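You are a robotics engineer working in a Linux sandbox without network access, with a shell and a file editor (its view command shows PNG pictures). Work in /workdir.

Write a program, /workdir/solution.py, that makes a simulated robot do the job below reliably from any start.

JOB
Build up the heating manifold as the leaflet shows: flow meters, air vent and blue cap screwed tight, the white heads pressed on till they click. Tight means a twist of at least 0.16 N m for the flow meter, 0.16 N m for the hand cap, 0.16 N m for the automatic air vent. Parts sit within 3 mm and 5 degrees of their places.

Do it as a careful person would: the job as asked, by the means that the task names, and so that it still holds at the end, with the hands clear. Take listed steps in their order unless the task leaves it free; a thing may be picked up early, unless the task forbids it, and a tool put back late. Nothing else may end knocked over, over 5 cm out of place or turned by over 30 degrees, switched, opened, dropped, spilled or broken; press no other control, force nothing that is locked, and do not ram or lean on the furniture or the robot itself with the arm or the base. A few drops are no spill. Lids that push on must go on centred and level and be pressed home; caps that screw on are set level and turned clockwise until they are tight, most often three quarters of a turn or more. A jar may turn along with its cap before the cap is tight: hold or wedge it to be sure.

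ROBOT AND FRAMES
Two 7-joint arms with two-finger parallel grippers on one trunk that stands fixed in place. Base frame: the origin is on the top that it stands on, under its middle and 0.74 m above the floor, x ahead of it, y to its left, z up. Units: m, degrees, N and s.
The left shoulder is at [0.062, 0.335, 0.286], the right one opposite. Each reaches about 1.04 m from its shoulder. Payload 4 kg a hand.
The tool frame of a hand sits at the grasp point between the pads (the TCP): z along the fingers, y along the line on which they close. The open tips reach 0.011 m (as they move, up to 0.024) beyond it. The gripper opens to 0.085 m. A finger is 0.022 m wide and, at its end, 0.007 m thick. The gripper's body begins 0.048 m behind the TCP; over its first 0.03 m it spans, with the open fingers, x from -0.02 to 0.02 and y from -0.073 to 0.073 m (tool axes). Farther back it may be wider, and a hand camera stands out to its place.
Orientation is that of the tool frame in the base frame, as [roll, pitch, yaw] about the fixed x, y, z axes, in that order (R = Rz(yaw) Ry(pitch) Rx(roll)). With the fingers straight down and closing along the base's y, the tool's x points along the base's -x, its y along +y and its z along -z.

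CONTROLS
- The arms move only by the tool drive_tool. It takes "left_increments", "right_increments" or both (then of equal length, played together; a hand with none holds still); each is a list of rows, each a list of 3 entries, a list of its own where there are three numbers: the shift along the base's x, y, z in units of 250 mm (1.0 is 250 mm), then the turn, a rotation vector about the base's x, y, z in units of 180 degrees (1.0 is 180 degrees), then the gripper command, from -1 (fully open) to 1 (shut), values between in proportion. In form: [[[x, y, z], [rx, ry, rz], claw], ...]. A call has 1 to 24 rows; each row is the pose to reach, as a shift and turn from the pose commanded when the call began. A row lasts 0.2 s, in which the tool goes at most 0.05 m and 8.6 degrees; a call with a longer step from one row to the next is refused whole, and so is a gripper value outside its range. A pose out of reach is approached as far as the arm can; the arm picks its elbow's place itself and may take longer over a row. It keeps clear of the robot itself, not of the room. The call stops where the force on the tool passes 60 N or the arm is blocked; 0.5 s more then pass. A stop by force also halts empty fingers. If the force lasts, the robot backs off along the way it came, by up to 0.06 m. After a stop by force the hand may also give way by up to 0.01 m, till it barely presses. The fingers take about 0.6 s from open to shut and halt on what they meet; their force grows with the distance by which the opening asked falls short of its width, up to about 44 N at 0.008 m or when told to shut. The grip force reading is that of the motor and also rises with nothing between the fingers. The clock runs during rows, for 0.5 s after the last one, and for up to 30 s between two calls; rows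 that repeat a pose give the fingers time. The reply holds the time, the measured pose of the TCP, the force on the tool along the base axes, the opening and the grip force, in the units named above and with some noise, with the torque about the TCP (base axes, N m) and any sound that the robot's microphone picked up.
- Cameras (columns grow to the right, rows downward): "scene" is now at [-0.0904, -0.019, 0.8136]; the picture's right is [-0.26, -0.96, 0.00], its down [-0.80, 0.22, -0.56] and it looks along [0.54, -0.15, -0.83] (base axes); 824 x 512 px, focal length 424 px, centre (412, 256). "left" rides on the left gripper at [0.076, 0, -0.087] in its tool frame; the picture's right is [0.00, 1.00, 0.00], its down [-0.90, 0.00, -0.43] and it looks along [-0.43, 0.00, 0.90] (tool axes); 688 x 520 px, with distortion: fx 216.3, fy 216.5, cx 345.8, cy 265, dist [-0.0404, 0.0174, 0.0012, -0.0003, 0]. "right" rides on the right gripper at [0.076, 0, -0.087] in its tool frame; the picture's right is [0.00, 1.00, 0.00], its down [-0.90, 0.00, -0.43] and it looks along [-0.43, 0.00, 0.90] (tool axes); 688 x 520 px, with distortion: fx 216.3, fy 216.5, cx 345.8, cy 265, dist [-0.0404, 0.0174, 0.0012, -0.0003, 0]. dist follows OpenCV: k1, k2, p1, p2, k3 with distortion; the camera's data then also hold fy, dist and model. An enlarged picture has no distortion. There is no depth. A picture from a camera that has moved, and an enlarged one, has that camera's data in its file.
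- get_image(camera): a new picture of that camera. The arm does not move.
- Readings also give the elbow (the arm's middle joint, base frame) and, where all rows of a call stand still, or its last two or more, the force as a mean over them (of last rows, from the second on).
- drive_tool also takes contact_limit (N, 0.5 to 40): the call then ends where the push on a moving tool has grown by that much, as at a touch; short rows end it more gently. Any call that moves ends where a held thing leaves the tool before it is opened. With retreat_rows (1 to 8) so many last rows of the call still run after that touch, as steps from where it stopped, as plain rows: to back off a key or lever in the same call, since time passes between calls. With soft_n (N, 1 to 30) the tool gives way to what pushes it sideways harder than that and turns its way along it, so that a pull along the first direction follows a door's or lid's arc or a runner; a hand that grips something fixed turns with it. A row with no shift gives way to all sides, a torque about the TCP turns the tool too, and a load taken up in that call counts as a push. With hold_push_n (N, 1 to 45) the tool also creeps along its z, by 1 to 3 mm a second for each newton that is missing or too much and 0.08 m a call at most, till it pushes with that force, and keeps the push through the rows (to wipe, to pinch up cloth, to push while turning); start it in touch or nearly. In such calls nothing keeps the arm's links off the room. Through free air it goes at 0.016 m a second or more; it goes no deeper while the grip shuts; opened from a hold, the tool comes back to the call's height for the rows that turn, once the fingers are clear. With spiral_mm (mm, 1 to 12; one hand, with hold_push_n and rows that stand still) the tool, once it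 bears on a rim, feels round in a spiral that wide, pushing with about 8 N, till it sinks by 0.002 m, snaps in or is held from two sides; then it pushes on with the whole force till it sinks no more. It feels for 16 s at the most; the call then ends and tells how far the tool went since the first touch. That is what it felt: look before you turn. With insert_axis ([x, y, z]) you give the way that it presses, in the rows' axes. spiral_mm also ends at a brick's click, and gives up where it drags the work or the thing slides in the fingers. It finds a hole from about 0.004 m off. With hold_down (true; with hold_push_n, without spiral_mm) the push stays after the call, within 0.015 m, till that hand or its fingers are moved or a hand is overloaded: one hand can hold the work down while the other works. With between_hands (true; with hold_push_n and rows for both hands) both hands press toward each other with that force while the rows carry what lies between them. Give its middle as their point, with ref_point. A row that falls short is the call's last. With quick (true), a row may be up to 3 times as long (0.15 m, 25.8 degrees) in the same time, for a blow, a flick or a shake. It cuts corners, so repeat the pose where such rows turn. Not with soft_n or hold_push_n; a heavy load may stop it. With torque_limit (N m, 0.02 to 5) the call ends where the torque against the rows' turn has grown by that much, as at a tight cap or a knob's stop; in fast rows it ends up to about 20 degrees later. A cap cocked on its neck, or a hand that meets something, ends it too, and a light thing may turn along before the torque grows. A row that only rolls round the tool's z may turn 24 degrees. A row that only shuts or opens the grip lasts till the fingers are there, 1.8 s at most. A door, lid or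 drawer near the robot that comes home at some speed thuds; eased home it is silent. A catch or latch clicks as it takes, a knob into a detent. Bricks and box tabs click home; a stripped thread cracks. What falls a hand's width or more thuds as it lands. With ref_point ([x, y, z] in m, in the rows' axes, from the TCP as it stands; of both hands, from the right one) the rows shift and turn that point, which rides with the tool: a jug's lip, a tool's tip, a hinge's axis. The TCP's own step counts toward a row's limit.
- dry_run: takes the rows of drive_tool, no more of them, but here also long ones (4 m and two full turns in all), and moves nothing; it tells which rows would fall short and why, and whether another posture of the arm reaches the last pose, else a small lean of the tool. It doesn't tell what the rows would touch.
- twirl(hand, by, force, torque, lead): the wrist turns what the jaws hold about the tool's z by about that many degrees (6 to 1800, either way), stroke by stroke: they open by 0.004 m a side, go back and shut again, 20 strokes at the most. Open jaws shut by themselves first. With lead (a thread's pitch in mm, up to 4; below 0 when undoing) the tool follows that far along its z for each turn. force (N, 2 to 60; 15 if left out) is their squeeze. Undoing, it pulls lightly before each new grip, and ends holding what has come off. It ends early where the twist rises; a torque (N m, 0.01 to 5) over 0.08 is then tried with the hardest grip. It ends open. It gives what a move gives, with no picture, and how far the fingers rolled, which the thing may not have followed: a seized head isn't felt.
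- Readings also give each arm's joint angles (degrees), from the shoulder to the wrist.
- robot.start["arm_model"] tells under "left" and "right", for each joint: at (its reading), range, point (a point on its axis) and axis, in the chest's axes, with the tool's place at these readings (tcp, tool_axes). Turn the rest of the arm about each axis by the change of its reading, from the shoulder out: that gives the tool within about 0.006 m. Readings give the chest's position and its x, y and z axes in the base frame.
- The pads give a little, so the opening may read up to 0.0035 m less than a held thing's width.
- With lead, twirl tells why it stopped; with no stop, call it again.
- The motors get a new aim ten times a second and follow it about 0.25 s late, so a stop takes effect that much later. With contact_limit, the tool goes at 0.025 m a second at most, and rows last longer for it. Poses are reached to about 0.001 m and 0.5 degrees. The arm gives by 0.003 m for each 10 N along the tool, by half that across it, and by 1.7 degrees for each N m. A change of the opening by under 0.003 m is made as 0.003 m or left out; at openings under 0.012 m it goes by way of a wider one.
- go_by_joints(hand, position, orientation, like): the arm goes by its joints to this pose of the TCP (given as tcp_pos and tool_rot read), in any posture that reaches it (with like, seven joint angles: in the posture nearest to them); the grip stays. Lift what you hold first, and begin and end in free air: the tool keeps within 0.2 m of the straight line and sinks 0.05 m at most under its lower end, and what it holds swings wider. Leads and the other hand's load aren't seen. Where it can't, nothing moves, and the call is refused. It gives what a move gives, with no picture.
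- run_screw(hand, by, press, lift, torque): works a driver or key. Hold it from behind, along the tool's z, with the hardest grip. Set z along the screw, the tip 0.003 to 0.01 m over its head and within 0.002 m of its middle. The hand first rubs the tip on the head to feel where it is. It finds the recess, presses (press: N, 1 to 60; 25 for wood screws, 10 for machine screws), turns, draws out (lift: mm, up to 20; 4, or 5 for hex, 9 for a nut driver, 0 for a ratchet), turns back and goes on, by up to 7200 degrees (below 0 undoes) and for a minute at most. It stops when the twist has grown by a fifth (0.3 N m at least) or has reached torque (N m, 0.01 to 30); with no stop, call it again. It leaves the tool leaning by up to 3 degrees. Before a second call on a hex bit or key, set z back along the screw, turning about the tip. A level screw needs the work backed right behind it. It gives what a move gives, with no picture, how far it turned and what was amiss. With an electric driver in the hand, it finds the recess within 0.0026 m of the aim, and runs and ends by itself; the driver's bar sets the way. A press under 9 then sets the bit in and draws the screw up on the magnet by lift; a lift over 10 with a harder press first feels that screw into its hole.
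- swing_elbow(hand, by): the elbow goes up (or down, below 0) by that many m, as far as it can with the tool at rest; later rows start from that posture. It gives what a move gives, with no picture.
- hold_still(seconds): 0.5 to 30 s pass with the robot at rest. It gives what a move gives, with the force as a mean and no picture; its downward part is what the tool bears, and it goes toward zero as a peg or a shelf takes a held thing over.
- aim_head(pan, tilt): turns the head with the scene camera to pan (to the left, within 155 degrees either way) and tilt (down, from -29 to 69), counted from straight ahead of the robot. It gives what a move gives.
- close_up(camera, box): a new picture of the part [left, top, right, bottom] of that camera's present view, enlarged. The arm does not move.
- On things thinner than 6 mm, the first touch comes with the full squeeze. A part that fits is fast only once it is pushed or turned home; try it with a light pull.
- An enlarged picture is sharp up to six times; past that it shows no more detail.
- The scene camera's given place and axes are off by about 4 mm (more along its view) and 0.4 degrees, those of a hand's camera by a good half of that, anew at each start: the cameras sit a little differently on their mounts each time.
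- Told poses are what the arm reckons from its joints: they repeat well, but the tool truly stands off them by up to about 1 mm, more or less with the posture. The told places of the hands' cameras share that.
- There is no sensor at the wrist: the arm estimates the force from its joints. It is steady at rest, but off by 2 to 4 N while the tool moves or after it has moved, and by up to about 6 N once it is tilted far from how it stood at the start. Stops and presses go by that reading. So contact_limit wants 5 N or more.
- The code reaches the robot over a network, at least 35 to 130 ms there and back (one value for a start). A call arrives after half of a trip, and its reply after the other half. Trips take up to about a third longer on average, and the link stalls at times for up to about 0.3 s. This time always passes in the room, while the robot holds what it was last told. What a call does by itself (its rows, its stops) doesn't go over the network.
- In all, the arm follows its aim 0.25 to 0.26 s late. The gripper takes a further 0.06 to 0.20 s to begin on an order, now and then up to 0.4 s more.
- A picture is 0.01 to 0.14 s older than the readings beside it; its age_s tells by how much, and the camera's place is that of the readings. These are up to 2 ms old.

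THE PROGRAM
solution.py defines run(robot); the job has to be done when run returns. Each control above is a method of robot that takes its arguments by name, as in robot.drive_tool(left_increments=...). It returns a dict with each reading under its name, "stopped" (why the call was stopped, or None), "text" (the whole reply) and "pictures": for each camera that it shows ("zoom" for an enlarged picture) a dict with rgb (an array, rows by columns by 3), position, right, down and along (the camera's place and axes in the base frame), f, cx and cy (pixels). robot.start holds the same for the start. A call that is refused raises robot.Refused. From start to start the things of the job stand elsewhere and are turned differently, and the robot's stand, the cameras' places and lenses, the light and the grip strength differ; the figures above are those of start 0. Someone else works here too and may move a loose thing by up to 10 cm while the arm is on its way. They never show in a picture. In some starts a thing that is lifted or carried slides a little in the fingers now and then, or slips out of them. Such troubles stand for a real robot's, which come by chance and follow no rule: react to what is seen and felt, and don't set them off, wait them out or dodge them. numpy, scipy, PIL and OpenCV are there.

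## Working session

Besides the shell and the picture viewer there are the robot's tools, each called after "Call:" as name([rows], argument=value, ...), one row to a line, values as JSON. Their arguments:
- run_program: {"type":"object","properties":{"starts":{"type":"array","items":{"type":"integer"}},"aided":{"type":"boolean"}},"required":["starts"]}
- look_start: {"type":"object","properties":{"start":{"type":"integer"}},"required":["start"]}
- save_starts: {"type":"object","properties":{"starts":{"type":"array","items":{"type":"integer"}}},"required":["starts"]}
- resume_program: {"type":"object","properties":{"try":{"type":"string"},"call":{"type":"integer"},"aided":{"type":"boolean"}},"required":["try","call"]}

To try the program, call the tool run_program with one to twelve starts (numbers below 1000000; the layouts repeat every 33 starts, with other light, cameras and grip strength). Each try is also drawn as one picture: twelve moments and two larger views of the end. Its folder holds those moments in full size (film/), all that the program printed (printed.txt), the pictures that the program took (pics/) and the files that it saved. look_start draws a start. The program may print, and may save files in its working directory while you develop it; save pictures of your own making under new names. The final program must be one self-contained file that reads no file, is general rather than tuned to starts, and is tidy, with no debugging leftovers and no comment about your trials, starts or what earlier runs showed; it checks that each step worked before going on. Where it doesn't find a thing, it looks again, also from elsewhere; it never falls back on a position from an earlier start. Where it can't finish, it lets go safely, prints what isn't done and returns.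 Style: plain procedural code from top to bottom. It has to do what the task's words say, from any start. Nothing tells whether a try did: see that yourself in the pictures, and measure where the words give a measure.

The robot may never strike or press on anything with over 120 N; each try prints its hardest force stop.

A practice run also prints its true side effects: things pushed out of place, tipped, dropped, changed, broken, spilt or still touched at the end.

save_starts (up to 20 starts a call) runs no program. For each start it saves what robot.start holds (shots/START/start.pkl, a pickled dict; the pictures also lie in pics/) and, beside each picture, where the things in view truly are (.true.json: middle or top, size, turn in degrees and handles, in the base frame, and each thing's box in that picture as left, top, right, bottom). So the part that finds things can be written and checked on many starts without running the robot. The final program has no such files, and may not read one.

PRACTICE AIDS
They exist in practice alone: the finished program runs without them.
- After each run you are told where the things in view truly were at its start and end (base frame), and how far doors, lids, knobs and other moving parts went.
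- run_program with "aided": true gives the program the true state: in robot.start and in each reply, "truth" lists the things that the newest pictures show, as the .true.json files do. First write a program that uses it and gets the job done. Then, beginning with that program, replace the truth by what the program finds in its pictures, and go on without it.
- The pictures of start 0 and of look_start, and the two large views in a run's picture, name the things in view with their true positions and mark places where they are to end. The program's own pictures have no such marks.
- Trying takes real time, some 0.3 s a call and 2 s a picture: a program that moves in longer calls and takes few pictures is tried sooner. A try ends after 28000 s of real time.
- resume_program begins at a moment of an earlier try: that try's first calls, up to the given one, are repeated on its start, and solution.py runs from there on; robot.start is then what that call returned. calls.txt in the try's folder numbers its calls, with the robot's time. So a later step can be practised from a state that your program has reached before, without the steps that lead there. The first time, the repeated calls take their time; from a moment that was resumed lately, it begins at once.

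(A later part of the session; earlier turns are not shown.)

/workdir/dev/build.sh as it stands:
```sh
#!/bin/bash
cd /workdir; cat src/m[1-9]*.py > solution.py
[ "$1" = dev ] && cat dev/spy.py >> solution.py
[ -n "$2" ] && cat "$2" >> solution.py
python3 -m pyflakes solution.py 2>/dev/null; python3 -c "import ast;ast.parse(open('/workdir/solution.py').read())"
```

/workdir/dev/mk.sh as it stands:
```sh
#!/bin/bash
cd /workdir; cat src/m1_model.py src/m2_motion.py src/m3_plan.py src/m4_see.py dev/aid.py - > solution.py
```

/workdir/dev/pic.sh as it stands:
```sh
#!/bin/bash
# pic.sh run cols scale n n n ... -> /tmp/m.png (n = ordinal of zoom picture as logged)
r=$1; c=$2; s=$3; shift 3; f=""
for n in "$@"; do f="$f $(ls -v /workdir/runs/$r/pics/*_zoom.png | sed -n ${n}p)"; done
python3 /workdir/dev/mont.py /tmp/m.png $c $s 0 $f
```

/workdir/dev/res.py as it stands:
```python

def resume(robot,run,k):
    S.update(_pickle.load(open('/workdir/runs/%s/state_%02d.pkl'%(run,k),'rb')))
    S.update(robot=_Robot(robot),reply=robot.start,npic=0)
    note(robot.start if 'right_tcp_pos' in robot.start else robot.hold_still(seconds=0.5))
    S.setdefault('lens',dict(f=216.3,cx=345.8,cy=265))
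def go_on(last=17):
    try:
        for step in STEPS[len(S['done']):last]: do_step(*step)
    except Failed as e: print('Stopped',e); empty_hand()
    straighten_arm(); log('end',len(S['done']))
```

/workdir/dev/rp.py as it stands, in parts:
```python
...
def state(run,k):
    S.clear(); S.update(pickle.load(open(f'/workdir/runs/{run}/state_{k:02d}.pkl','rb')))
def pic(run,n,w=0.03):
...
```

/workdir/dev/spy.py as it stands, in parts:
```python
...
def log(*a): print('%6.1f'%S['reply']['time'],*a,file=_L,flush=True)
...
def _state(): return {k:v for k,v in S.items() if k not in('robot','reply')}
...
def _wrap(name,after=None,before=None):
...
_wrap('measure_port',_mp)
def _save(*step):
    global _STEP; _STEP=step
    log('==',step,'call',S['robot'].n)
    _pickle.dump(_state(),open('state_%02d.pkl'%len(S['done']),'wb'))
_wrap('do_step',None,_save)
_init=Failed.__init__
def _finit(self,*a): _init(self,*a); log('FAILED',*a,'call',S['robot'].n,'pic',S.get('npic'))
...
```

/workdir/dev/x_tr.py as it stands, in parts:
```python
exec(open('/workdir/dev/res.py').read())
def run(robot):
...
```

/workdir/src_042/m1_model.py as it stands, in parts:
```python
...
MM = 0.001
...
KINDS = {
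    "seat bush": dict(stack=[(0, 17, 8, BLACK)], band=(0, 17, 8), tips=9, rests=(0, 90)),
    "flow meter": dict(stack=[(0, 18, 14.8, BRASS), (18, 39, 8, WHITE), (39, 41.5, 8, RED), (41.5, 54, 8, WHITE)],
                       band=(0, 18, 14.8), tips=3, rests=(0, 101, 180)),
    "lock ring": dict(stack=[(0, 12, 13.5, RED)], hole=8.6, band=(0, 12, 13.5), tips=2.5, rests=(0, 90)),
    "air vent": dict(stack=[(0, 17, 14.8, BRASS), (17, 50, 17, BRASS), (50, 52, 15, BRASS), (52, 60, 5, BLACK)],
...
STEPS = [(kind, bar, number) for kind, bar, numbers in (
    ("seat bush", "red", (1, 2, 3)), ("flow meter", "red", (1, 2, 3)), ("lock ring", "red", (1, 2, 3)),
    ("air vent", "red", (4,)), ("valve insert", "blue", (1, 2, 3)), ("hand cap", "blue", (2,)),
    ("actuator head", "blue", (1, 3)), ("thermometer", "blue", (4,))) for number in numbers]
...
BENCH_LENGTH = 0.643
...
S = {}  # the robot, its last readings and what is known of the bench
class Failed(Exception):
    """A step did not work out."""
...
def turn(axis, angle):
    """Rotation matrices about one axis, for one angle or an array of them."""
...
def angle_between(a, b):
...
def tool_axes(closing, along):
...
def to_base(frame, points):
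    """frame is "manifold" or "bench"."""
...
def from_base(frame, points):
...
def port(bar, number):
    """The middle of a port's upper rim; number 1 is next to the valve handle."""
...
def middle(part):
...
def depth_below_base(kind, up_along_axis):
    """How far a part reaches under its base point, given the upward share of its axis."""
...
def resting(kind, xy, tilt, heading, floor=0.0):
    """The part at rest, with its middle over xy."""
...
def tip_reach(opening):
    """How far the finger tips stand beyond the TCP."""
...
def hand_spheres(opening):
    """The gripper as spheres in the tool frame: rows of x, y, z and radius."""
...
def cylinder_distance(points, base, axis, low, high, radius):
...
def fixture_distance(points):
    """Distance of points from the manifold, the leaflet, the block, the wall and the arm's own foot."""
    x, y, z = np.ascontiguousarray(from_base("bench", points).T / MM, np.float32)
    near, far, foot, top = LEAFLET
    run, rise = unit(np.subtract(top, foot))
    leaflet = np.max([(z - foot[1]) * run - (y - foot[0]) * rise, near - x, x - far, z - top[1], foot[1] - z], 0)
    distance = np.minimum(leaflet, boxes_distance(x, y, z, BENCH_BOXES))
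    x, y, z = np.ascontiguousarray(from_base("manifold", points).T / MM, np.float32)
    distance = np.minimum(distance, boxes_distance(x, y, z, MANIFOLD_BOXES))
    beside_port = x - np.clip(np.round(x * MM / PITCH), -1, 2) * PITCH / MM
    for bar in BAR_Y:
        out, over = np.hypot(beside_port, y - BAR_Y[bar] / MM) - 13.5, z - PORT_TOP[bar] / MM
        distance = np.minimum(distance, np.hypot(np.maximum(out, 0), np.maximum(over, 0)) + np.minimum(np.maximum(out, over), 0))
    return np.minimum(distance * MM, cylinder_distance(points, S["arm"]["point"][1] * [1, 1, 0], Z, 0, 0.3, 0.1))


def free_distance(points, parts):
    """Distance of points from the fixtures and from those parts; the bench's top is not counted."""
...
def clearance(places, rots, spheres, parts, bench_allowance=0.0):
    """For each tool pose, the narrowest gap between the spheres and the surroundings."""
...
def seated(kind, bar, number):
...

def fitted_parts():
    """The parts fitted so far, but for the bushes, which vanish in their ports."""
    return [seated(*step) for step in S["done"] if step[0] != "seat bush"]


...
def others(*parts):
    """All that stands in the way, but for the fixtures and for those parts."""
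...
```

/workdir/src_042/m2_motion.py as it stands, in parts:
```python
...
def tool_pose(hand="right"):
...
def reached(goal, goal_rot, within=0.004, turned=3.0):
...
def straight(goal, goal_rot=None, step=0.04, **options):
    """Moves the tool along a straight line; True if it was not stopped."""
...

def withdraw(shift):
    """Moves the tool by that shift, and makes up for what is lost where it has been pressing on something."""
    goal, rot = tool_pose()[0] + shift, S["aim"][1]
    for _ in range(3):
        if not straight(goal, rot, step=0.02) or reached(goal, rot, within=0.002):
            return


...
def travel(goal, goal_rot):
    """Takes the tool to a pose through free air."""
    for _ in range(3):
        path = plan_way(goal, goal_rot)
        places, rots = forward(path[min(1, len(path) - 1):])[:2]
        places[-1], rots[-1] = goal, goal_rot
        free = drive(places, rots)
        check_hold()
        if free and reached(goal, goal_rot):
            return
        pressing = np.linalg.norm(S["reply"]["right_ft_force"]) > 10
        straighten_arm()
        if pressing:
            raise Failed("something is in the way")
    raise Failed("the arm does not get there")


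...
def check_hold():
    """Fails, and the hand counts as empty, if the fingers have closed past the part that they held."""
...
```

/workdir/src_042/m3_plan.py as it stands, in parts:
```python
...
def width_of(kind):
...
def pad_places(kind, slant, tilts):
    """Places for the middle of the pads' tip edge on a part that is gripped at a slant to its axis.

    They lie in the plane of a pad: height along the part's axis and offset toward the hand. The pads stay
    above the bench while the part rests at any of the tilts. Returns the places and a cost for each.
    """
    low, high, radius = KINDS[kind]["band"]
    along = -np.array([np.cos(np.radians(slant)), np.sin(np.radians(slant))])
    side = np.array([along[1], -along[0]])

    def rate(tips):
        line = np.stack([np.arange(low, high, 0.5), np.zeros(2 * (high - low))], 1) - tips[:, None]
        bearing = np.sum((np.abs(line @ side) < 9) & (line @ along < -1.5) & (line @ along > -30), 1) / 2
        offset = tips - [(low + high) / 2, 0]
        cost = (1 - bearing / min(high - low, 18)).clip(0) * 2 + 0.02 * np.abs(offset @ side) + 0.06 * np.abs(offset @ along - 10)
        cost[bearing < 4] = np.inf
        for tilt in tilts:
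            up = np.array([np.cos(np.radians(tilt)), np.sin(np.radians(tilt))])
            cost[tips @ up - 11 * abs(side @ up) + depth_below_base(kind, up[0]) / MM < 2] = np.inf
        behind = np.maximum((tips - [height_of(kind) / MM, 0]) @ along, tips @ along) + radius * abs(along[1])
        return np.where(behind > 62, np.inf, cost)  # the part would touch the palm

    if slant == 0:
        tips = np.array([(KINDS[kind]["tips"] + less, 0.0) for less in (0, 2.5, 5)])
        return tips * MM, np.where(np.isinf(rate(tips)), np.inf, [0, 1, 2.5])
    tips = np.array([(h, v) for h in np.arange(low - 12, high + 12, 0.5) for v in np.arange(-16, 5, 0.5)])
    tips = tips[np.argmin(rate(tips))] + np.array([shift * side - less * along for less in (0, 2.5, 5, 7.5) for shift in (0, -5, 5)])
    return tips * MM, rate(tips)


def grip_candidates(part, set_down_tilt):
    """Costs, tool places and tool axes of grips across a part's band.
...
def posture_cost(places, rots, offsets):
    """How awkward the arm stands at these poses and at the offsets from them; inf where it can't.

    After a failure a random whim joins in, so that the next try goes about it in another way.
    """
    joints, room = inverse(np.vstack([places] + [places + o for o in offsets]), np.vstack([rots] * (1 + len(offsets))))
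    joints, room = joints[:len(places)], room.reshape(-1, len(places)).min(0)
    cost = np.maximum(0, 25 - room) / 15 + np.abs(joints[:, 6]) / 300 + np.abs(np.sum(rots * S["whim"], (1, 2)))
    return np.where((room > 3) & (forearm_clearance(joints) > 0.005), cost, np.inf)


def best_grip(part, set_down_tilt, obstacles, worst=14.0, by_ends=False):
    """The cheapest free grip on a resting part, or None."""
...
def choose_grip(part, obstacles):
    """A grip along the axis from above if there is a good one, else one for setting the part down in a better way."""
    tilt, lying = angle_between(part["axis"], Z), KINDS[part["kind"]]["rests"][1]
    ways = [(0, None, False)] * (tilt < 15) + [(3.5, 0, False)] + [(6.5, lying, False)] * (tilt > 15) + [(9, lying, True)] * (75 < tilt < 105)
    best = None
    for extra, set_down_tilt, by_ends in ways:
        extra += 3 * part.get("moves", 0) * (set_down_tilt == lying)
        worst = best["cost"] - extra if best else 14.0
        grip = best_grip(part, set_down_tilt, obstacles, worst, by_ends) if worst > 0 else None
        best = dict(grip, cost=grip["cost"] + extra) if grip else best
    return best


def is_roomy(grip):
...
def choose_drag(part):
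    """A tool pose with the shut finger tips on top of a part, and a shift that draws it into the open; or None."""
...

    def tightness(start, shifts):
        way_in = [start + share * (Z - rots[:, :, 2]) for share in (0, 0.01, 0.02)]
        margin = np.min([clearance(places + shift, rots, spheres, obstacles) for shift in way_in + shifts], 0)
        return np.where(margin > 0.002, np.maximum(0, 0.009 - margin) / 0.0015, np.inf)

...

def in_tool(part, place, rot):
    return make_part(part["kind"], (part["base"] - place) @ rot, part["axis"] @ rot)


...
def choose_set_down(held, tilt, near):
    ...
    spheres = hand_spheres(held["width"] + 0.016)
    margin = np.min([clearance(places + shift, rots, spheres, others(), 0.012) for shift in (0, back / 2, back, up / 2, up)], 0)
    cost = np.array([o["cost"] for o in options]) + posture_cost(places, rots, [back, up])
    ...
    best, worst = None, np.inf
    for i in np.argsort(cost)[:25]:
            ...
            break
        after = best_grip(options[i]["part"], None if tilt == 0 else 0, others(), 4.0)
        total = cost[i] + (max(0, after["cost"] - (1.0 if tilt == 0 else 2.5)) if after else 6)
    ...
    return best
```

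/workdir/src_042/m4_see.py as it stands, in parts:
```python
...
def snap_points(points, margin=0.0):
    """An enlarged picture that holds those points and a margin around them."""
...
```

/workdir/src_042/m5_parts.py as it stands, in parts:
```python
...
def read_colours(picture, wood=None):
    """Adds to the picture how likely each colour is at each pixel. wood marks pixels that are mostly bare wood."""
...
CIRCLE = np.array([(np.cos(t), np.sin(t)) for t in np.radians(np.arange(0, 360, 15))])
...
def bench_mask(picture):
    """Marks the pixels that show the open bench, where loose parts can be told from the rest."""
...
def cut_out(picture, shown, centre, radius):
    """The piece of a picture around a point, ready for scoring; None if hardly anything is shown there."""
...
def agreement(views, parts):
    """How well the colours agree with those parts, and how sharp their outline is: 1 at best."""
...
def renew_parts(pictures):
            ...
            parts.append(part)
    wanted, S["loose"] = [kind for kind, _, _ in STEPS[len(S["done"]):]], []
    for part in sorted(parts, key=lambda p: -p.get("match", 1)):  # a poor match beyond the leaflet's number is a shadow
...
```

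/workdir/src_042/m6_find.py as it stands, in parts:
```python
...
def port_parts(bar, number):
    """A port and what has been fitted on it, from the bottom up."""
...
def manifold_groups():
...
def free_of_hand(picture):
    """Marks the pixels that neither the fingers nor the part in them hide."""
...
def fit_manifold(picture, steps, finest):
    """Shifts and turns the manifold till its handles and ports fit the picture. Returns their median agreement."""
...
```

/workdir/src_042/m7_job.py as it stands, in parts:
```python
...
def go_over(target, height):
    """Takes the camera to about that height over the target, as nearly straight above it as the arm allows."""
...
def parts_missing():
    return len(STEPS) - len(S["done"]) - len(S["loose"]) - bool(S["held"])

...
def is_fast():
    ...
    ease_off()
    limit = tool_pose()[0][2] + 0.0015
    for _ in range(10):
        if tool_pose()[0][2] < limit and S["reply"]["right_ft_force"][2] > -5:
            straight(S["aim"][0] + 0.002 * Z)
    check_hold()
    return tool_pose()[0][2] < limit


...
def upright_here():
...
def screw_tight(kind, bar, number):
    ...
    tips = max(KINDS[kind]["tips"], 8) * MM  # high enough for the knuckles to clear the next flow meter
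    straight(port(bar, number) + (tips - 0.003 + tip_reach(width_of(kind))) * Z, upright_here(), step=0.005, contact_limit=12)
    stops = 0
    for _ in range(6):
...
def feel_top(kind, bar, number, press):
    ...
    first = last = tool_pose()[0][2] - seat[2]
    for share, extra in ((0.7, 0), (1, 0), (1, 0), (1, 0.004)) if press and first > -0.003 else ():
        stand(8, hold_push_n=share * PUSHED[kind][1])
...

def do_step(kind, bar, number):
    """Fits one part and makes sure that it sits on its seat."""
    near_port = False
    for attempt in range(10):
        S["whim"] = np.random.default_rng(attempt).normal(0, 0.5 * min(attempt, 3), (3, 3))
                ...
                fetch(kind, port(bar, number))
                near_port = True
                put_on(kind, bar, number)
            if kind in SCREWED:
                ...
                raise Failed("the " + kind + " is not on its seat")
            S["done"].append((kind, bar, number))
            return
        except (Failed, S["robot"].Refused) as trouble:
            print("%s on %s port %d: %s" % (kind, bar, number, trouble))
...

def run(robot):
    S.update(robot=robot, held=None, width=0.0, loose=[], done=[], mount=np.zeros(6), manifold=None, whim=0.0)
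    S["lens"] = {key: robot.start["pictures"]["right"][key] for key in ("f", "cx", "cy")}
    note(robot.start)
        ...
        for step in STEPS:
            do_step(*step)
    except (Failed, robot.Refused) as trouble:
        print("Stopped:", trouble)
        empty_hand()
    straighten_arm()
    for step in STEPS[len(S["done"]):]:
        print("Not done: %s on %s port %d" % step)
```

```bash
cd /workdir; python3 - <<'E'
import re
p='src/m3_plan.py'; s=open(p).read()
old='''    They lie in the plane of a pad: height along the part's axis and offset toward the hand. The pads stay
    above the bench while the part rests at any of the tilts. Returns the places and a cost for each.
'''
new='''    They lie in the plane of a pad: height along the part's axis and offset toward the hand. The pads stay
    above the bench while the part rests at the first of the tilts; at a second one, a short part may have
    to be let go just over it. Returns the places and a cost for each.
'''
assert old in s; s=s.replace(old,new)
old='''        for tilt in tilts:
            up = np.array([np.cos(np.radians(tilt)), np.sin(np.radians(tilt))])
            cost[tips @ up - 11 * abs(side @ up) + depth_below_base(kind, up[0]) / MM < 2] = np.inf
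'''
new='''        for tilt, least in zip(tilts, (2, 2 if high - low > 17 else -1.5)):
            up = np.array([np.cos(np.radians(tilt)), np.sin(np.radians(tilt))])
            over_bench = tips @ up - 11 * abs(side @ up) + depth_below_base(kind, up[0]) / MM
            cost += np.where(over_bench < least, np.inf, 0.15 * np.maximum(0, 2 - over_bench))
'''
assert old in s; s=s.replace(old,new)
open(p,'w').write(s)
p='src/m1_model.py'; s=open(p).read()
old='''    """Distance of points from the manifold, the leaflet, the block, the wall and the arm's own foot."""'''
new='''    """Distance of points from the manifold, the leaflet, the block, the wall, the arm's own foot and the trunk."""'''
assert old in s; s=s.replace(old,new)
old='''    return np.minimum(distance * MM, cylinder_distance(points, S["arm"]["point"][1] * [1, 1, 0], Z, 0, 0.3, 0.1))
'''
new='''    from_foot = cylinder_distance(points, S["arm"]["point"][1] * [1, 1, 0], Z, 0, 0.3, 0.1)
    return np.min([distance * MM, from_foot, np.hypot(points[:, 0] + 0.05, points[:, 1]) - 0.07], 0)
'''
assert old in s; s=s.replace(old,new)
open(p,'w').write(s)
E
cat > dev/t_rests.py <<'E'
exec(open('/workdir/dev/rp.py').read())
state('042_start12',0); S['loose']=[]; S['whim']=0.0; S['barred']=[]
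spot=to_base('bench',[-0.3,0.09,0])
for kind in [k for k in KINDS if 'rests' in KINDS[k]]:
    for tilt in KINDS[kind]['rests']:
        out=[]
        for h in (0,60,120,180,240,300) if tilt%180 else (0,):
            p=resting(kind,spot,tilt,h); g=choose_grip(p,others())
            out.append('None' if g is None else '%s/%.1f/l%.0f'%(g['set_down_tilt'],g['cost'],angle_between(g['rot'][:,2],-Z)))
        print(kind,tilt,*out)
for kind in ('seat bush','lock ring'):
  for sl in (30,40,50,60,70):
    t,c=pad_places(kind,sl,[90,0]); print(kind,sl,t[0]*1e3,c[:6])
E
python3 dev/t_rests.py
```

```text
seat bush 0 None/0.0/l0
seat bush 90 90/6.8/l0 90/6.9/l0 90/7.0/l0 90/6.8/l0 90/6.9/l0 90/7.0/l0
flow meter 0 None/0.0/l0
flow meter 101 101/6.5/l1 101/6.7/l1 101/6.7/l1 101/6.5/l1 0/6.5/l41 0/6.6/l41
flow meter 180 101/7.6/l60
lock ring 0 None/0.0/l0
lock ring 90 90/6.5/l0 90/6.7/l0 90/6.7/l0 90/6.5/l0 0/6.6/l30 0/6.6/l30
air vent 0 None/0.0/l0
air vent 90 0/5.5/l20 0/5.6/l20 0/5.5/l40 90/6.6/l0 0/5.1/l50 0/5.1/l40
valve insert 0 None/0.0/l0
valve insert 90 90/6.8/l0 90/6.9/l0 90/7.0/l0 90/6.8/l0 90/6.9/l0 90/7.0/l0
valve insert 139 90/8.0/l19 90/8.1/l19 90/8.0/l39 90/8.7/l1 90/7.7/l39 90/7.7/l39
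hand cap 0 None/0.0/l0
hand cap 90 0/6.0/l30 0/5.9/l40 0/5.7/l40 90/6.6/l0 0/5.3/l40 0/5.3/l40
hand cap 180 90/8.3/l50
actuator head 0 None/0.0/l0
actuator head 90 0/5.6/l20 0/5.6/l40 0/5.5/l40 90/6.6/l0 0/4.9/l50 0/5.1/l40
actuator head 180 90/7.9/l50
thermometer 0 None/0.0/l0
thermometer 50 0/4.1/l20 0/4.3/l20 0/4.4/l20 0/4.3/l0 0/4.3/l30 0/4.3/l30
thermometer 90 0/5.5/l20 0/5.6/l20 0/5.5/l40 0/6.9/l32 0/4.9/l50 0/5.1/l40
thermometer 180 None
seat bush 30 [5.5 4. ] [2.14  inf  inf 2.28  inf  inf]
seat bush 40 [6.  2.5] [2.35  inf  inf  inf  inf  inf]
seat bush 50 [8.5 1.5] [2.51  inf  inf  inf  inf  inf]
seat bush 60 [ 8.5 -0.5] [2.33  inf  inf  inf  inf  inf]
seat bush 70 [ 9. -2.] [1.96  inf  inf  inf  inf  inf]
lock ring 30 [ 4.  -1.5] [1.82  inf  inf 2.14  inf  inf]
lock ring 40 [ 6. -3.] [1.91  inf  inf  inf  inf  inf]
lock ring 50 [ 7. -4.] [1.87  inf  inf  inf  inf  inf]
lock ring 60 [ 8.5 -6. ] [1.25  inf  inf 1.97  inf  inf]
lock ring 70 [ 9.  -5.5] [1.2  1.71  inf 1.97 1.86  inf]
```

```bash
cd /workdir; cat > dev/t_rests2.py <<'E'
exec(open('/workdir/dev/rp.py').read())
state('042_start12',0); S['loose']=[]; S['whim']=0.0; S['barred']=[]
spot=to_base('bench',[-0.3,0.09,0])
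for kind,tilt,to in (('seat bush',90,0),('lock ring',90,0),('thermometer',180,50),('thermometer',180,90)):
    for h in (0,120,240,300) if tilt%180 else (0,):
        p=resting(kind,spot,tilt,h); c=grip_candidates(p,to); g=best_grip(p,to,others(),20)
        print(kind,tilt,to,h,len(c),c and min(x[0] for x in c), g and (round(g['cost'],1),round(angle_between(g['rot'][:,2],-Z)),g['margin']))
kind='seat bush'; shut=hand_spheres(width_of(kind)); p=resting(kind,spot,90,0); axis=p['axis']; outward=Z
for slant in (30,40,50,60,70):
    tips,costs=pad_places(kind,slant,[90,0]); along=-np.cos(np.radians(slant))*axis-np.sin(np.radians(slant))*outward; closing=np.cross(axis,outward)
    place=p['base']+tips[0]@[axis,outward]-tip_reach(width_of(kind))*along
    for rot in (tool_axes(closing,along),tool_axes(-closing,along)):
        print(slant,'lowest at set-down',((place-p['base'])@axis+np.min((shut[:,:3]@rot.T@axis-shut[:,3])[shut[:,3]>0]))*1e3,'clear',clearance([place],[rot],hand_spheres(0.018),[],0.008)*1e3, posture_cost(place[None],rot[None],[]))
E
python3 dev/t_rests2.py
```

```text
seat bush 90 0 0 47 3.4373887090138746 (np.float64(4.7), 30, np.float64(0.010588821373182723))
seat bush 90 0 120 47 3.4373887090138746 (np.float64(4.5), 40, np.float64(0.010950179376047274))
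seat bush 90 0 240 47 3.4373887090138746 (np.float64(3.9), 50, np.float64(0.008742529556870049))
seat bush 90 0 300 47 3.4373887090138746 (np.float64(4.1), 40, np.float64(0.010950179376047274))
lock ring 90 0 0 47 2.9438900190325796 (np.float64(3.6), 30, np.float64(0.011194739487163183))
lock ring 90 0 120 47 2.9438900190325796 None
lock ring 90 0 240 47 2.9438900190325796 (np.float64(3.1), 30, np.float64(0.011194739487163183))
lock ring 90 0 300 47 2.9438900190325796 (np.float64(3.1), 30, np.float64(0.011194739487163183))
thermometer 180 50 0 0 [] None
thermometer 180 90 0 360 2.723007206910262 (np.float64(3.0), 30, np.float64(0.01196015664751924))
30 lowest at set-down 32.373066958946346 clear [-15.2] [inf]
30 lowest at set-down 32.373066958946346 clear [10.5] [inf]
40 lowest at set-down 27.674353343191353 clear [8.74] [inf]
40 lowest at set-down 27.674353343191353 clear [10.1] [inf]
50 lowest at set-down 24.134768505001748 clear [10.46] [1.13]
50 lowest at set-down 6.742529556870009 clear [10.46] [inf]
60 lowest at set-down 15.70938377830577 clear [10.04] [0.01]
60 lowest at set-down -18.699581565502893 clear [10.04] [inf]
70 lowest at set-down -5.710293391308925 clear [10.28] [0.01]
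70 lowest at set-down -43.39255255119644 clear [10.28] [inf]
```

```bash
cd /workdir; grep -B8 -A4 -i "60 N\|passed" runs/042_start23/log.txt | cut -c1-250 | head -40; echo; for r in runs/042_start* runs/038_start*; do grep -B4 "felt ('seat bush'\|felt ('valve insert" $r/log.txt | grep "hold_pu=\(31\|45\)\|felt" | awk '{ if ($2=="felt") print $0; else printf "%s ", substr($4,9,4)}' ; done | sed 's/  *[0-9.]* felt/ felt/' | cut -c1-90 | awk '{print $1,$2,$3}' | sort | uniq -c
```

```text
 102.2 picked True w 0.016
 105.5 over port True in hand truth-est [ 0.7 -0.1  0.3] tilt 0/0 pic 18
 105.5    #45 drive contact=7 [459.9 -79.7 136.1] F [2.4, 0.5, -0.5] w 0.016 touch 
 108.5    #46 drive hold_pu=30 [460.  -80.  129.9] F [-4.6, -3.1, 29.8] w 0.016  
 110.6 pushed in False True base-port [ 0.8  0.4 -8.8]
 116.4    #53 drive contact=7 [460.  -79.8 138.3] F [0.0, 1.1, 2.5] w 0.0 touch 
 118.4    #54 drive contact=7 [460.1 -79.7 138.3] F [1.2, 1.4, 2.5] w 0.0 touch 
 119.6    #55 drive hold_pu=31.499999999999996 [460.  -79.3 131.8] F [-4.3, -3.8, 27.5] w 0.0  
 121.8    #56 drive hold_pu=45 [459.6 -79.7 130.1] F [-1.1, 0.9, 2.6] w 0.0 stopped in row 2 (right hand): the force on the tool passed its limit at 60 N (the reading 
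 123.6 felt ('seat bush', 'red', 1) [8.4 0.2]
 123.6 == ('seat bush', 'red', 2) call 57
 124.7 port red 2 origin [ 517.7 -120.2    0. ] truth-est [0.3 0.2 0. ]
 129.0 look bush@[-515.    9.] t0 -> bush@[-516.   10.] t0 m0.90 truth-est [0.8 0.5 0.5] tilt 0/0 pic 20

     22 31.4 45 felt
     25 31.4 felt ('seat
     39 31.4 felt ('valve
      1 felt ('seat bush',
```

```bash
cd /workdir; python3 - <<'E'
def sub(p,old,new):
    s=open(p).read(); assert s.count(old)==1,(p,old,s.count(old)); open(p,'w').write(s.replace(old,new))
p='src/m3_plan.py'
sub(p,'''    tilt, lying = angle_between(part["axis"], Z), KINDS[part["kind"]]["rests"][1]
''','''    tilt, lying = angle_between(part["axis"], Z), min(KINDS[part["kind"]]["rests"], key=lambda rest: abs(rest - 90))
''')
sub(p,'None if tilt == 0 else 0, others(), 4.0)','None if tilt == 0 else 0, others(), 5.0)')
sub(p,'''    After a failure a random whim joins in, so that the next try goes about it in another way.
    """''','''    Poses near one that it did not get to cost more. After any failure a random whim joins in,
    so that the next try goes about it in another way.
    """''')
sub(p,'''    return np.where((room > 3) & (forearm''','''    for place, rot in S["shunned"]:
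        cost += 6 * ((np.linalg.norm(places - place, axis=1) < 0.08) & (np.sum(rots * rot, (1, 2)) > 2.75))
    return np.where((room > 3) & (forearm''')
p='src/m2_motion.py'
sub(p,'''    """Takes the tool to a pose through free air."""
    for _ in range(3):''','''    """Takes the tool to a pose through free air. The pose stays on the list of the shunned if it doesn't get there."""
    S["shunned"].append((goal, goal_rot))
    for _ in range(3):''')
sub(p,'''        if free and reached(goal, goal_rot):
            return
''','''        if free and reached(goal, goal_rot):
            S["shunned"].pop()
            return
''')
sub(p,'''def withdraw(shift):
    """Moves the tool by that shift, and makes up for what is lost where it has been pressing on something."""
    goal, rot = tool_pose()[0] + shift, S["aim"][1]
    for _ in range(3):
        if not straight(goal, rot, step=0.02) or reached(goal, rot, within=0.002):
            return
''','''def settle(goal, goal_rot, **options):
    """Moves the tool straight to a pose, and makes up for what is lost where it has been pressing on something."""
    for _ in range(3):
        if not straight(goal, goal_rot, **options) or reached(goal, goal_rot, within=0.002):
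            break
    return reached(goal, goal_rot, within=0.003)


def withdraw(shift):
    settle(tool_pose()[0] + shift, S["aim"][1], step=0.02)
''')
p='src/m5_parts.py'
sub(p,'''[kind for kind, _, _ in STEPS[len(S["done"]):]], []''','''[kind for kind, _, _ in steps_left()], []''')
p='src/m1_model.py'
sub(p,'''def fitted_parts():
    """The parts fitted so far, but for the bushes, which vanish in their ports."""
    return [seated(*step) for step in S["done"] if step[0] != "seat bush"]
''','''def steps_left():
    return [step for step in STEPS if step not in S["done"]]


def fitted_parts():
    """The parts fitted so far, but for the bushes, which vanish in their ports."""
    return [seated(*step) for step in STEPS if step in S["done"] and step[0] != "seat bush"]
''')
p='src/m7_job.py'
sub(p,'''    return len(STEPS) - len(S["done"]) - len(S["loose"]) - bool(S["held"])''','''    return len(steps_left()) - len(S["loose"]) - bool(S["held"])''')
sub(p,'''    limit = tool_pose()[0][2] + 0.0015
    for _ in range(10):
        if tool_pose()[0][2] < limit and S["reply"]["right_ft_force"][2] > -5:
            straight(S["aim"][0] + 0.002 * Z)
    check_hold()
    return tool_pose()[0][2] < limit
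''','''    limit, pull = tool_pose()[0][2] + 0.0015, 0.0
    while pull < 0.02 and tool_pose()[0][2] < limit and S["reply"]["right_ft_force"][2] > -5:
        straight(S["aim"][0] + 0.002 * Z)
        pull += 0.002
    stayed = tool_pose()[0][2] < limit
    straight(S["aim"][0] - 0.7 * pull * Z, step=0.002)
    check_hold()
    return stayed
''')
sub(p,'''    straight(port(bar, number) + (tips - 0.003 + tip_reach(width_of(kind))) * Z, upright_here(), step=0.005, contact_limit=12)
''','''    if not settle(port(bar, number) + (tips - 0.003 + tip_reach(width_of(kind))) * Z, upright_here(), step=0.005, contact_limit=12):
        raise Failed("the fingers don't get round the " + kind)
''')
sub(p,'''((0.7, 0), (1, 0), (1, 0), (1, 0.004)) if press''','''((0.7, 0), (0.7, 0), (0.85, 0), (1, 0), (1, 0), (1, 0.004)) if press''')
sub(p,'''def do_step(kind, bar, number):
    """Fits one part and makes sure that it sits on its seat."""
    near_port = False
    for attempt in range(10):''','''def do_step(kind, bar, number, near_port=False):
    """Fits one part and makes sure that it sits on its seat. near_port tells that it may be there already.

    Returns whether a part had to be brought.
    """
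    S["shunned"], brought = [], False
    for attempt in range(10):''')
sub(p,'''                near_port = True
                put_on''','''                near_port = brought = True
                put_on''')
sub(p,'''            S["done"].append((kind, bar, number))
            return
''','''            S["done"].append((kind, bar, number))
            return brought
''')
sub(p,'''def run(robot):
    S.update(robot=robot, held=None, width=0.0, loose=[], done=[], mount=np.zeros(6), manifold=None, whim=0.0)
''','''def doubtful_steps():
    """The steps whose parts a look from above does not show on top of their ports, and the heads, which a jolt can spring."""
    go_over(port("red", 2) / 2 + port("blue", 3) / 2, 0.26)
    picture = snap_points([middle(group[-1]) for group in manifold_groups()], 0.03)
    fit_manifold(read_colours(picture, bench_mask(picture)), [0.002, 0.002, 0], 0.2)
    shown, doubtful = free_of_hand(picture), []
    for step in {step[1:]: step for step in STEPS if step in S["done"]}.values():
        view = cut_out(picture, shown, middle(seated(*step)), 0.04)
        if step[0] == "actuator head" or view is None or agreement([view], port_parts(*step[1:]))[0] < 0.2:
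            doubtful.append(step)
    return doubtful


def check_work():
    """Goes over the doubtful steps again, till none of them needs its part brought anew."""
    for _ in range(3):
        brought = False
        for step in doubtful_steps():
            S["done"].remove(step)
            brought |= do_step(*step, near_port=True)
        if not brought:
            return


def run(robot):
    S.update(robot=robot, held=None, width=0.0, loose=[], done=[], mount=np.zeros(6), manifold=None, whim=0.0, shunned=[])
''')
sub(p,'''            do_step(*step)
    except (Failed, robot''','''            do_step(*step)
            if step in STEPS[-2:]:
                check_work()
    except (Failed, robot''')
sub(p,'''    for step in STEPS[len(S["done"]):]:
        print''','''    for step in steps_left():
        print''')
E
python3 - <<'E'
p='/workdir/dev/spy.py'; s=open(p).read()
s=s.replace("def _save(*step):","def _save(*step,**k):").replace("""    _pickle.dump(_state(),open('state_%02d.pkl'%len(S['done']),'wb'))""","""    if not k: _pickle.dump(_state(),open('state_%02d.pkl'%len(S['done']),'wb'))""")
s=s.replace("_wrap('do_step',None,_save)","_wrap('do_step',None,_save)\n_wrap('doubtful_steps',lambda r: log('doubtful',r,'pic',S['npic']))")
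open(p,'w').write(s)
p='/workdir/dev/res.py'; s=open(p).read()
s=s.replace("    S.setdefault('lens'","    S.setdefault('shunned',[]); S.setdefault('lens'").replace("        for step in STEPS[len(S['done']):last]: do_step(*step)","        for step in STEPS[len(S['done']):last]:\n            do_step(*step)\n            if step in STEPS[-2:]: check_work()")
open(p,'w').write(s)
p='/workdir/dev/rp.py'; s=open(p).read()
s=s.replace("state_{k:02d}.pkl','rb')))","state_{k:02d}.pkl','rb'))); S.setdefault('shunned',[])")
open(p,'w').write(s)
E
cat > dev/t_21.py <<'E'
exec(open('/workdir/dev/rp.py').read())
state('042_start21',8); S['whim']=0.0
ring=[p for p in S['loose'] if p['kind']=='lock ring'][0]
print(middle(ring))
g=choose_grip(ring,others(ring)); print(g)
print(choose_drag(ring))
# channel
state('042_start16',16); S['whim']=0.0; S['loose']=[]; S['done'].remove(('actuator head','blue',1))
for kind,tilt in (('actuator head',90),('actuator head',0),('hand cap',90),('valve insert',90),('thermometer',50)):
  for x in (-0.06,0.01,0.08):
    for h in (0,20,180):
        p=resting(kind,to_base('manifold',[x,0,0]),tilt,h+S['manifold'][1],0.012); g=choose_grip(p,others()); d=None if is_roomy(g) else choose_drag(p)
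        print(kind,tilt,x,h,g and (g['set_down_tilt'],round(g['cost'],1),round(g['margin']*1e3,1),g['width'],round(angle_between(g['rot'][:,2],-Z))),d and d[2])
E
python3 dev/t_21.py
```

```text
[ 0.24 -0.13  0.01]
None
(array([ 0.24, -0.13,  0.04]), array([[-0.72, -0.61,  0.34],
       [-0.7 ,  0.59, -0.41],
       [ 0.05, -0.53, -0.85]]), array([-0.04,  0.07,  0.  ]))
actuator head 90 -0.06 0 None [-0.08  0.    0.  ]
actuator head 90 -0.06 20 None None
actuator head 90 -0.06 180 None [-0.08  0.    0.  ]
actuator head 90 0.01 0 None [-0.03  0.    0.  ]
actuator head 90 0.01 20 None None
actuator head 90 0.01 180 None [-0.03  0.    0.  ]
actuator head 90 0.08 0 None [-0.03  0.    0.  ]
actuator head 90 0.08 20 None None
actuator head 90 0.08 180 None [-0.03  0.    0.  ]
actuator head 0 -0.06 0 None [-0.08  0.    0.  ]
actuator head 0 -0.06 20 None [-0.08  0.    0.  ]
actuator head 0 -0.06 180 None [-0.08  0.    0.  ]
actuator head 0 0.01 0 None [-0.03  0.    0.  ]
actuator head 0 0.01 20 None [-0.03  0.    0.  ]
actuator head 0 0.01 180 None [-0.03  0.    0.  ]
actuator head 0 0.08 0 None [0.08 0.   0.  ]
actuator head 0 0.08 20 None [0.08 0.   0.  ]
actuator head 0 0.08 180 None [0.08 0.   0.  ]
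hand cap 90 -0.06 0 None [-0.08  0.    0.  ]
hand cap 90 -0.06 20 None [-0.08  0.    0.  ]
hand cap 90 -0.06 180 None [-0.08  0.    0.  ]
hand cap 90 0.01 0 None [-0.08  0.    0.  ]
hand cap 90 0.01 20 None [-0.08  0.    0.  ]
hand cap 90 0.01 180 None [-0.08  0.    0.  ]
hand cap 90 0.08 0 None None
hand cap 90 0.08 20 None None
hand cap 90 0.08 180 None None
valve insert 90 -0.06 0 None None
valve insert 90 -0.06 20 None None
valve insert 90 -0.06 180 None None
valve insert 90 0.01 0 None None
valve insert 90 0.01 20 None None
valve insert 90 0.01 180 None None
valve insert 90 0.08 0 None None
valve insert 90 0.08 20 None None
valve insert 90 0.08 180 None None
thermometer 50 -0.06 0 None [-0.08  0.    0.  ]
thermometer 50 -0.06 20 None [-0.08  0.    0.  ]
thermometer 50 -0.06 180 None [-0.08  0.    0.  ]
thermometer 50 0.01 0 None [-0.03  0.    0.  ]
thermometer 50 0.01 20 None None
thermometer 50 0.01 180 None [-0.03  0.    0.  ]
thermometer 50 0.08 0 None [0.08 0.   0.  ]
thermometer 50 0.08 20 None None
thermometer 50 0.08 180 None [0.08 0.   0.  ]
```

```bash
cd /workdir; python3 - <<'E'
def sub(p,old,new):
    s=open(p).read(); assert s.count(old)==1,(p,old,s.count(old)); open(p,'w').write(s.replace(old,new))
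p='src/m3_plan.py'
s=open(p).read()
a=s.index('    def tightness(start, shifts):'); b=s.index('def in_tool(')
new='''    def tightness(shifts):
        margin = np.min([clearance(places + shift, rots, spheres, obstacles) for shift in shifts], 0)
        return np.where(margin > 0.002, np.maximum(0, 0.009 - margin) / 0.0015, np.inf)

    def way_in(start):
        return [start + share * (Z - rots[:, :, 2]) for share in (0, 0.01, 0.02)]

    def gap(shift):
        return free_distance(points + shift + MM * Z, obstacles).min()

    cost = np.degrees(np.arccos(-rots[:, 2, 2].clip(-1, 1))) / 8 + posture_cost(places, rots, [0.03 * (Z - rots[:, :, 2])])
    keep = np.argsort(cost + tightness(way_in(0)))[:80]
    places, rots, cost, best = places[keep], rots[keep], cost[keep], (np.inf, None)
    for way in CIRCLE @ turn(Z, S["manifold"][1]).T[:2]:
        behind = -0.004 * way  # pressed ahead of its middle, the part would tip and stay behind
        tight = tightness(way_in(behind))
        for shift in np.outer(np.arange(0.025, 0.21, 0.025), way):
            x, y, _ = from_base("bench", top + shift)
            tight = np.maximum(tight, tightness([shift, shift - 0.0125 * way]))
            rubs = min(gap(shift), gap(shift - 0.0125 * way)) < min(gap(0), 0) - MM
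            if rubs or np.isinf(tight.min()) or not (0.035 - BENCH_LENGTH < x < -0.035 and 0.035 < y < 0.45):
                break
            room = free_distance((top + shift) * [1, 1, 0] + np.outer([0.03, 0.06, 0.1], Z), obstacles).min()
            total = cost + tight + posture_cost(places + shift, rots, []) + np.maximum(0, 0.06 - room) / 0.003 + 15 * np.linalg.norm(shift)
            best = min(best, (total.min(), (places[total.argmin()] + behind, rots[total.argmin()], shift)), key=lambda b: b[0])
    return best[1]


'''
open(p,'w').write(s[:a]+new+s[b:])
E
cat > dev/t_21.py <<'E'
exec(open('/workdir/dev/rp.py').read())
state('042_start21',8); S['whim']=0.0
ring=[p for p in S['loose'] if p['kind']=='lock ring'][0]
t=time.time(); print(choose_drag(ring)[2],time.time()-t)
# channel
for kind,tilt,k in (('actuator head',90,15),('hand cap',90,13),('valve insert',90,12),('valve insert',0,12),('lock ring',0,8),('seat bush',90,2),('flow meter',101,5),('air vent',90,9),('thermometer',50,16)):
  state('042_start16',k); S['whim']=0.0; S['loose']=[]
  for x in (-0.06,0.01,0.08):
    for h in (0,10):
        p=resting(kind,to_base('manifold',[x,0,0]),tilt,h+S['manifold'][1],0.012); g=choose_grip(p,others()); d=None if is_roomy(g) else choose_drag(p)
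        print(kind,tilt,x,h,g and (g['set_down_tilt'],float(round(g['cost'],1)),float(round(g['margin']*1e3,1)),g['width'],round(angle_between(g['rot'][:,2],-Z))),d and (d[2],round(angle_between(d[1][:,2],-Z))))
E
python3 dev/t_21.py
```

```text
[-0.04  0.06  0.  ] 4.03562331199646
actuator head 90 -0.06 0 None (array([ 0.02, -0.  ,  0.  ]), 8)
actuator head 90 -0.06 10 None (array([ 0.02, -0.  ,  0.  ]), 8)
actuator head 90 0.01 0 None (array([ 0.2, -0. ,  0. ]), 16)
actuator head 90 0.01 10 None (array([ 0.2, -0. ,  0. ]), 16)
actuator head 90 0.08 0 (90, 15.2, 1.3, 0.048, 12) (array([ 0.2, -0. ,  0. ]), 16)
actuator head 90 0.08 10 None (array([ 0.2, -0. ,  0. ]), 16)
hand cap 90 -0.06 0 None (array([-0.12,  0.  ,  0.  ]), 24)
hand cap 90 -0.06 10 None (array([-0.12,  0.  ,  0.  ]), 24)
hand cap 90 0.01 0 (90, 15.6, 1.1, 0.028, 18) (array([ 0.2, -0. ,  0. ]), 16)
hand cap 90 0.01 10 None (array([ 0.2, -0. ,  0. ]), 16)
hand cap 90 0.08 0 None (array([ 0.2, -0. ,  0. ]), 16)
hand cap 90 0.08 10 None (array([ 0.2, -0. ,  0. ]), 16)
valve insert 90 -0.06 0 None (array([ 0.02, -0.  ,  0.  ]), 24)
valve insert 90 -0.06 10 None (array([ 0.02, -0.  ,  0.  ]), 24)
valve insert 90 0.01 0 None (array([-0.02,  0.  ,  0.  ]), 24)
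valve insert 90 0.01 10 None (array([ 0.02, -0.  ,  0.  ]), 24)
valve insert 90 0.08 0 None (array([-0.02,  0.  ,  0.  ]), 24)
valve insert 90 0.08 10 None (array([ 0.02, -0.  ,  0.  ]), 24)
valve insert 0 -0.06 0 None (array([-0.02,  0.  ,  0.  ]), 24)
valve insert 0 -0.06 10 None (array([-0.02,  0.  ,  0.  ]), 24)
valve insert 0 0.01 0 None (array([ 0.2, -0. ,  0. ]), 24)
valve insert 0 0.01 10 None (array([ 0.2, -0. ,  0. ]), 24)
valve insert 0 0.08 0 None (array([ 0.2, -0. ,  0. ]), 24)
valve insert 0 0.08 10 None (array([ 0.2, -0. ,  0. ]), 24)
lock ring 0 -0.06 0 None (array([ 0.02, -0.  ,  0.  ]), 24)
lock ring 0 -0.06 10 None (array([ 0.02, -0.  ,  0.  ]), 24)
lock ring 0 0.01 0 None (array([ 0.17, -0.  ,  0.  ]), 24)
lock ring 0 0.01 10 None (array([ 0.17, -0.  ,  0.  ]), 24)
lock ring 0 0.08 0 None (array([ 0.12, -0.  ,  0.  ]), 16)
lock ring 0 0.08 10 None (array([ 0.12, -0.  ,  0.  ]), 16)
seat bush 90 -0.06 0 (90, 14.6, 4.6, 0.017, 6) None
seat bush 90 -0.06 10 (90, 19.6, 1.0, 0.017, 6) (array([-0.12,  0.  ,  0.  ]), 0)
seat bush 90 0.01 0 (90, 13.5, 4.3, 0.017, 0) None
seat bush 90 0.01 10 (90, 14.7, 3.1, 0.017, 6) None
seat bush 90 0.08 0 (90, 14.0, 4.7, 0.017, 0) None
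seat bush 90 0.08 10 (90, 14.7, 3.1, 0.017, 6) None
flow meter 101 -0.06 0 None (array([-0.1,  0. ,  0. ]), 24)
flow meter 101 -0.06 10 None (array([-0.1,  0. ,  0. ]), 16)
flow meter 101 0.01 0 (101, 14.6, 2.9, 0.054, 13) None
flow meter 101 0.01 10 (101, 15.5, 2.4, 0.054, 16) None
flow meter 101 0.08 0 (101, 14.6, 4.7, 0.054, 13) None
flow meter 101 0.08 10 (101, 17.3, 1.1, 0.054, 13) (array([ 0.15, -0.  ,  0.  ]), 0)
air vent 90 -0.06 0 None (array([-0.12,  0.  ,  0.  ]), 16)
air vent 90 -0.06 10 None (array([-0.12,  0.  ,  0.  ]), 16)
air vent 90 0.01 0 (90, 15.9, 1.1, 0.06, 18) (array([ 0.17, -0.  ,  0.  ]), 8)
air vent 90 0.01 10 None (array([ 0.17, -0.  ,  0.  ]), 8)
air vent 90 0.08 0 (90, 16.2, 1.1, 0.06, 18) (array([ 0.1, -0. ,  0. ]), 16)
air vent 90 0.08 10 None (array([ 0.1, -0. ,  0. ]), 16)
thermometer 50 -0.06 0 None (array([-0.02,  0.  ,  0.  ]), 8)
thermometer 50 -0.06 10 None (array([-0.02,  0.  ,  0.  ]), 8)
thermometer 50 0.01 0 None (array([-0.02,  0.  ,  0.  ]), 8)
thermometer 50 0.01 10 None (array([-0.02,  0.  ,  0.  ]), 8)
thermometer 50 0.08 0 None (array([ 0.1, -0. ,  0. ]), 16)
thermometer 50 0.08 10 None None
```

```bash
cd /workdir; sed -i 's/np.arange(0.025, 0.21, 0.025)/np.arange(0.025, 0.28, 0.025)/' src/m3_plan.py; cat > /tmp/x16.py <<'E'
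exec(open('/workdir/dev/res.py').read())
def run(robot):
    resume(robot,'042_start16',16)
    try: check_work()
    except Failed as e: print('Stopped',e)
    go_on()
E
dev/build.sh dev /tmp/x16.py
```

```text
(no output)
```

Call:
resume_program(try="042_start16", call=551, aided=true)

```text
start 16: the program ran to its end; ended at 2309 s after 428 calls; force stops 0; side effects: none; picture: runs/044_start16/film.png
truly, at the start (base frame, m): heating manifold middle [0.474, -0.17, 0.053], turned 0.0 degrees; seat bush middle [0.222, -0.375, 0.009], turned 59.0 degrees; lock ring middle [0.32, -0.356, 0.006], turned 8.0 degrees; valve insert middle [0.568, -0.28, 0.011], turned -162.0 degrees; seat bush middle [0.208, -0.419, 0.009], turned -61.0 degrees; lock ring middle [0.329, -0.29, 0.006], turned -95.0 degrees; valve insert middle [0.405, -0.37, 0.011], turned -122.0 degrees; seat bush middle [0.631, -0.4, 0.009], turned -49.0 degrees; lock ring middle [0.5, -0.3, 0.006], turned 70.0 degrees; valve insert middle [0.494, -0.357, 0.011], turned 99.0 degrees; dial thermometer middle [0.692, -0.315, 0.016], turned 146.0 degrees; flow meter middle [0.391, -0.297, 0.013], turned -77.0 degrees; flow meter middle [0.247, -0.287, 0.013], turned -179.0 degrees; flow meter middle [0.244, -0.132, 0.013], turned 40.0 degrees; actuator head middle [0.566, -0.354, 0.019], turned 56.0 degrees; actuator head middle [0.743, -0.214, 0.019], turned 73.0 degrees
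truly, at the end (base frame, m): heating manifold middle [0.474, -0.17, 0.053], turned 0.0 degrees; lock ring middle [0.526, -0.13, 0.123], turned 14.0 degrees; valve insert middle [0.468, -0.21, 0.073], turned -162.0 degrees; lock ring middle [0.469, -0.13, 0.123], turned -90.0 degrees; valve insert middle [0.526, -0.21, 0.073], turned -120.0 degrees; seat bush middle [0.41, -0.13, 0.098], turned -43.0 degrees; lock ring middle [0.41, -0.13, 0.123], turned 74.0 degrees; valve insert middle [0.41, -0.21, 0.073], turned 100.0 degrees; dial thermometer middle [0.692, -0.315, 0.016], turned 146.0 degrees; flow meter middle [0.41, -0.13, 0.126], turned -73.0 degrees; flow meter middle [0.468, -0.13, 0.126], turned -146.0 degrees; flow meter middle [0.526, -0.13, 0.126], turned -74.0 degrees; actuator head middle [0.478, -0.167, 0.032], turned -88.0 degrees; actuator head middle [0.527, -0.21, 0.097], turned -136.0 degrees; hand cap middle [0.468, -0.21, 0.087], turned 148.0 degrees; automatic air vent middle [0.584, -0.13, 0.129], turned -72.0 degrees
actuator head on blue port 1: no actuator head is to be found
actuator head on blue port 1: the fingers can't get at the actuator head
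actuator head on blue port 1: the fingers can't get at the actuator head
actuator head on blue port 1: the fingers can't get at the actuator head
actuator head on blue port 1: the fingers can't get at the actuator head
actuator head on blue port 1: the fingers can't get at the actuator head
actuator head on blue port 1: the fingers can't get at the actuator head
actuator head on blue port 1: the fingers can't get at the actuator head
actuator head on blue port 1: the fingers can't get at the actuator head
actuator head on blue port 1: the fingers can't get at the actuator head
Stopped it did not work in several tries
actuator head on blue port 3: the fingers can't get at the actuator head
actuator head on blue port 3: the fingers can't get at the actuator head
actuator head on blue port 3: the fingers can't get at the actuator head
actuator head on blue port 3: the fingers can't get at the actuator head
actuator head on blue port 3: the fingers can't get at the actuator head
actuator head on blue port 3: the fingers can't get at the actuator head
actuator head on blue port 3: the fingers can't get at the actuator head
actuator head on blue port 3: the fingers can't get at the actuator head
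actuator head on blue port 3: the fingers can't get at the actuator head
actuator head on blue port 3: the fingers can't get at the actuator head
Stopped it did not work in several tries
```

```bash
cd /workdir; head -30 runs/044_start16/log.txt | cut -c1-200; dev/pic.sh 044_start16 4 0.5 1 2 $(grep -m1 " look " runs/044_start16/log.txt | awk '{print $NF}'); ls runs/044_start16/pics | head -3
```

```text
1501.8 doubtful [('actuator head', 'blue', 1), ('actuator head', 'blue', 3)] pic 1
1501.8 == ('actuator head', 'blue', 1) call 2
1503.8 port blue 1 origin [ 467.7 -170.7    0. ] truth-est [0.3 0.7 0. ]
1506.9    #8 drive contact=7 [ 409.7 -210.8  136.9] F [0.7, -0.5, 1.8] w 0.0  
1510.7 felt ('actuator head', 'blue', 1) [-8. -8.]
1512.0 port blue 1 origin [ 467.6 -170.6    0. ] truth-est [0.4 0.6 0. ]
1512.0 FAILED no actuator head is to be found call 11 pic 3
1517.0 port blue 1 origin [ 467.5 -171.     0. ] truth-est [0.5 1.  0. ]
1533.2 survey 2 of 2 pic 12 thermometer@[-108.  124.] t0; head@[-321.  272.] t90
1542.8 look head@[-321.  272.] t90 -> head@[-321.  272.] t90 m0.82 truth-est [0.1 0.8 1. ] tilt 90/90 pic 13
1542.8 drag head@[-321.  272.] t90
1542.8   plan None
1542.8 FAILED the fingers can't get at the actuator head call 33 pic 13
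1555.9 port blue 1 origin [ 467.9 -170.8    0. ] truth-est [0.1 0.8 0. ]
1576.5 survey 2 of 2 pic 22 thermometer@[-108.  124.] t0; head@[-321.  272.] t90
1585.9 look head@[-321.  272.] t90 -> head@[-321.  272.] t90 m0.65 truth-est [0.1 1.1 1. ] tilt 90/90 pic 23
1585.9 drag head@[-321.  272.] t90
1585.9   plan None
1585.9 FAILED the fingers can't get at the actuator head call 56 pic 23
1601.4 port blue 1 origin [ 467.7 -170.8    0. ] truth-est [0.3 0.8 0. ]
1617.1 survey 2 of 2 pic 32 thermometer@[-108.  124.] t0; head@[-321.  272.] t90
1627.8 look head@[-321.  272.] t90 -> head@[-321.  272.] t90 m0.86 truth-est [-0.   1.2  1. ] tilt 90/90 pic 33
1627.8 drag head@[-321.  272.] t90
1627.8   plan None
1627.8 FAILED the fingers can't get at the actuator head call 78 pic 33
1643.3 port blue 1 origin [ 467.7 -171.     0. ] truth-est [0.3 1.  0. ]
1667.7 survey 2 of 2 pic 42 thermometer@[-108.  125.] t0; head@[-321.  272.] t90
1684.2 look head@[-321.  272.] t90 -> head@[-321.  272.] t90 m0.65 truth-est [-0.   1.1  1. ] tilt 90/90 pic 43
1684.2 drag head@[-321.  272.] t90
1684.2   plan None
1000_zoom.json
1000_zoom.png
1002_zoom.json
```

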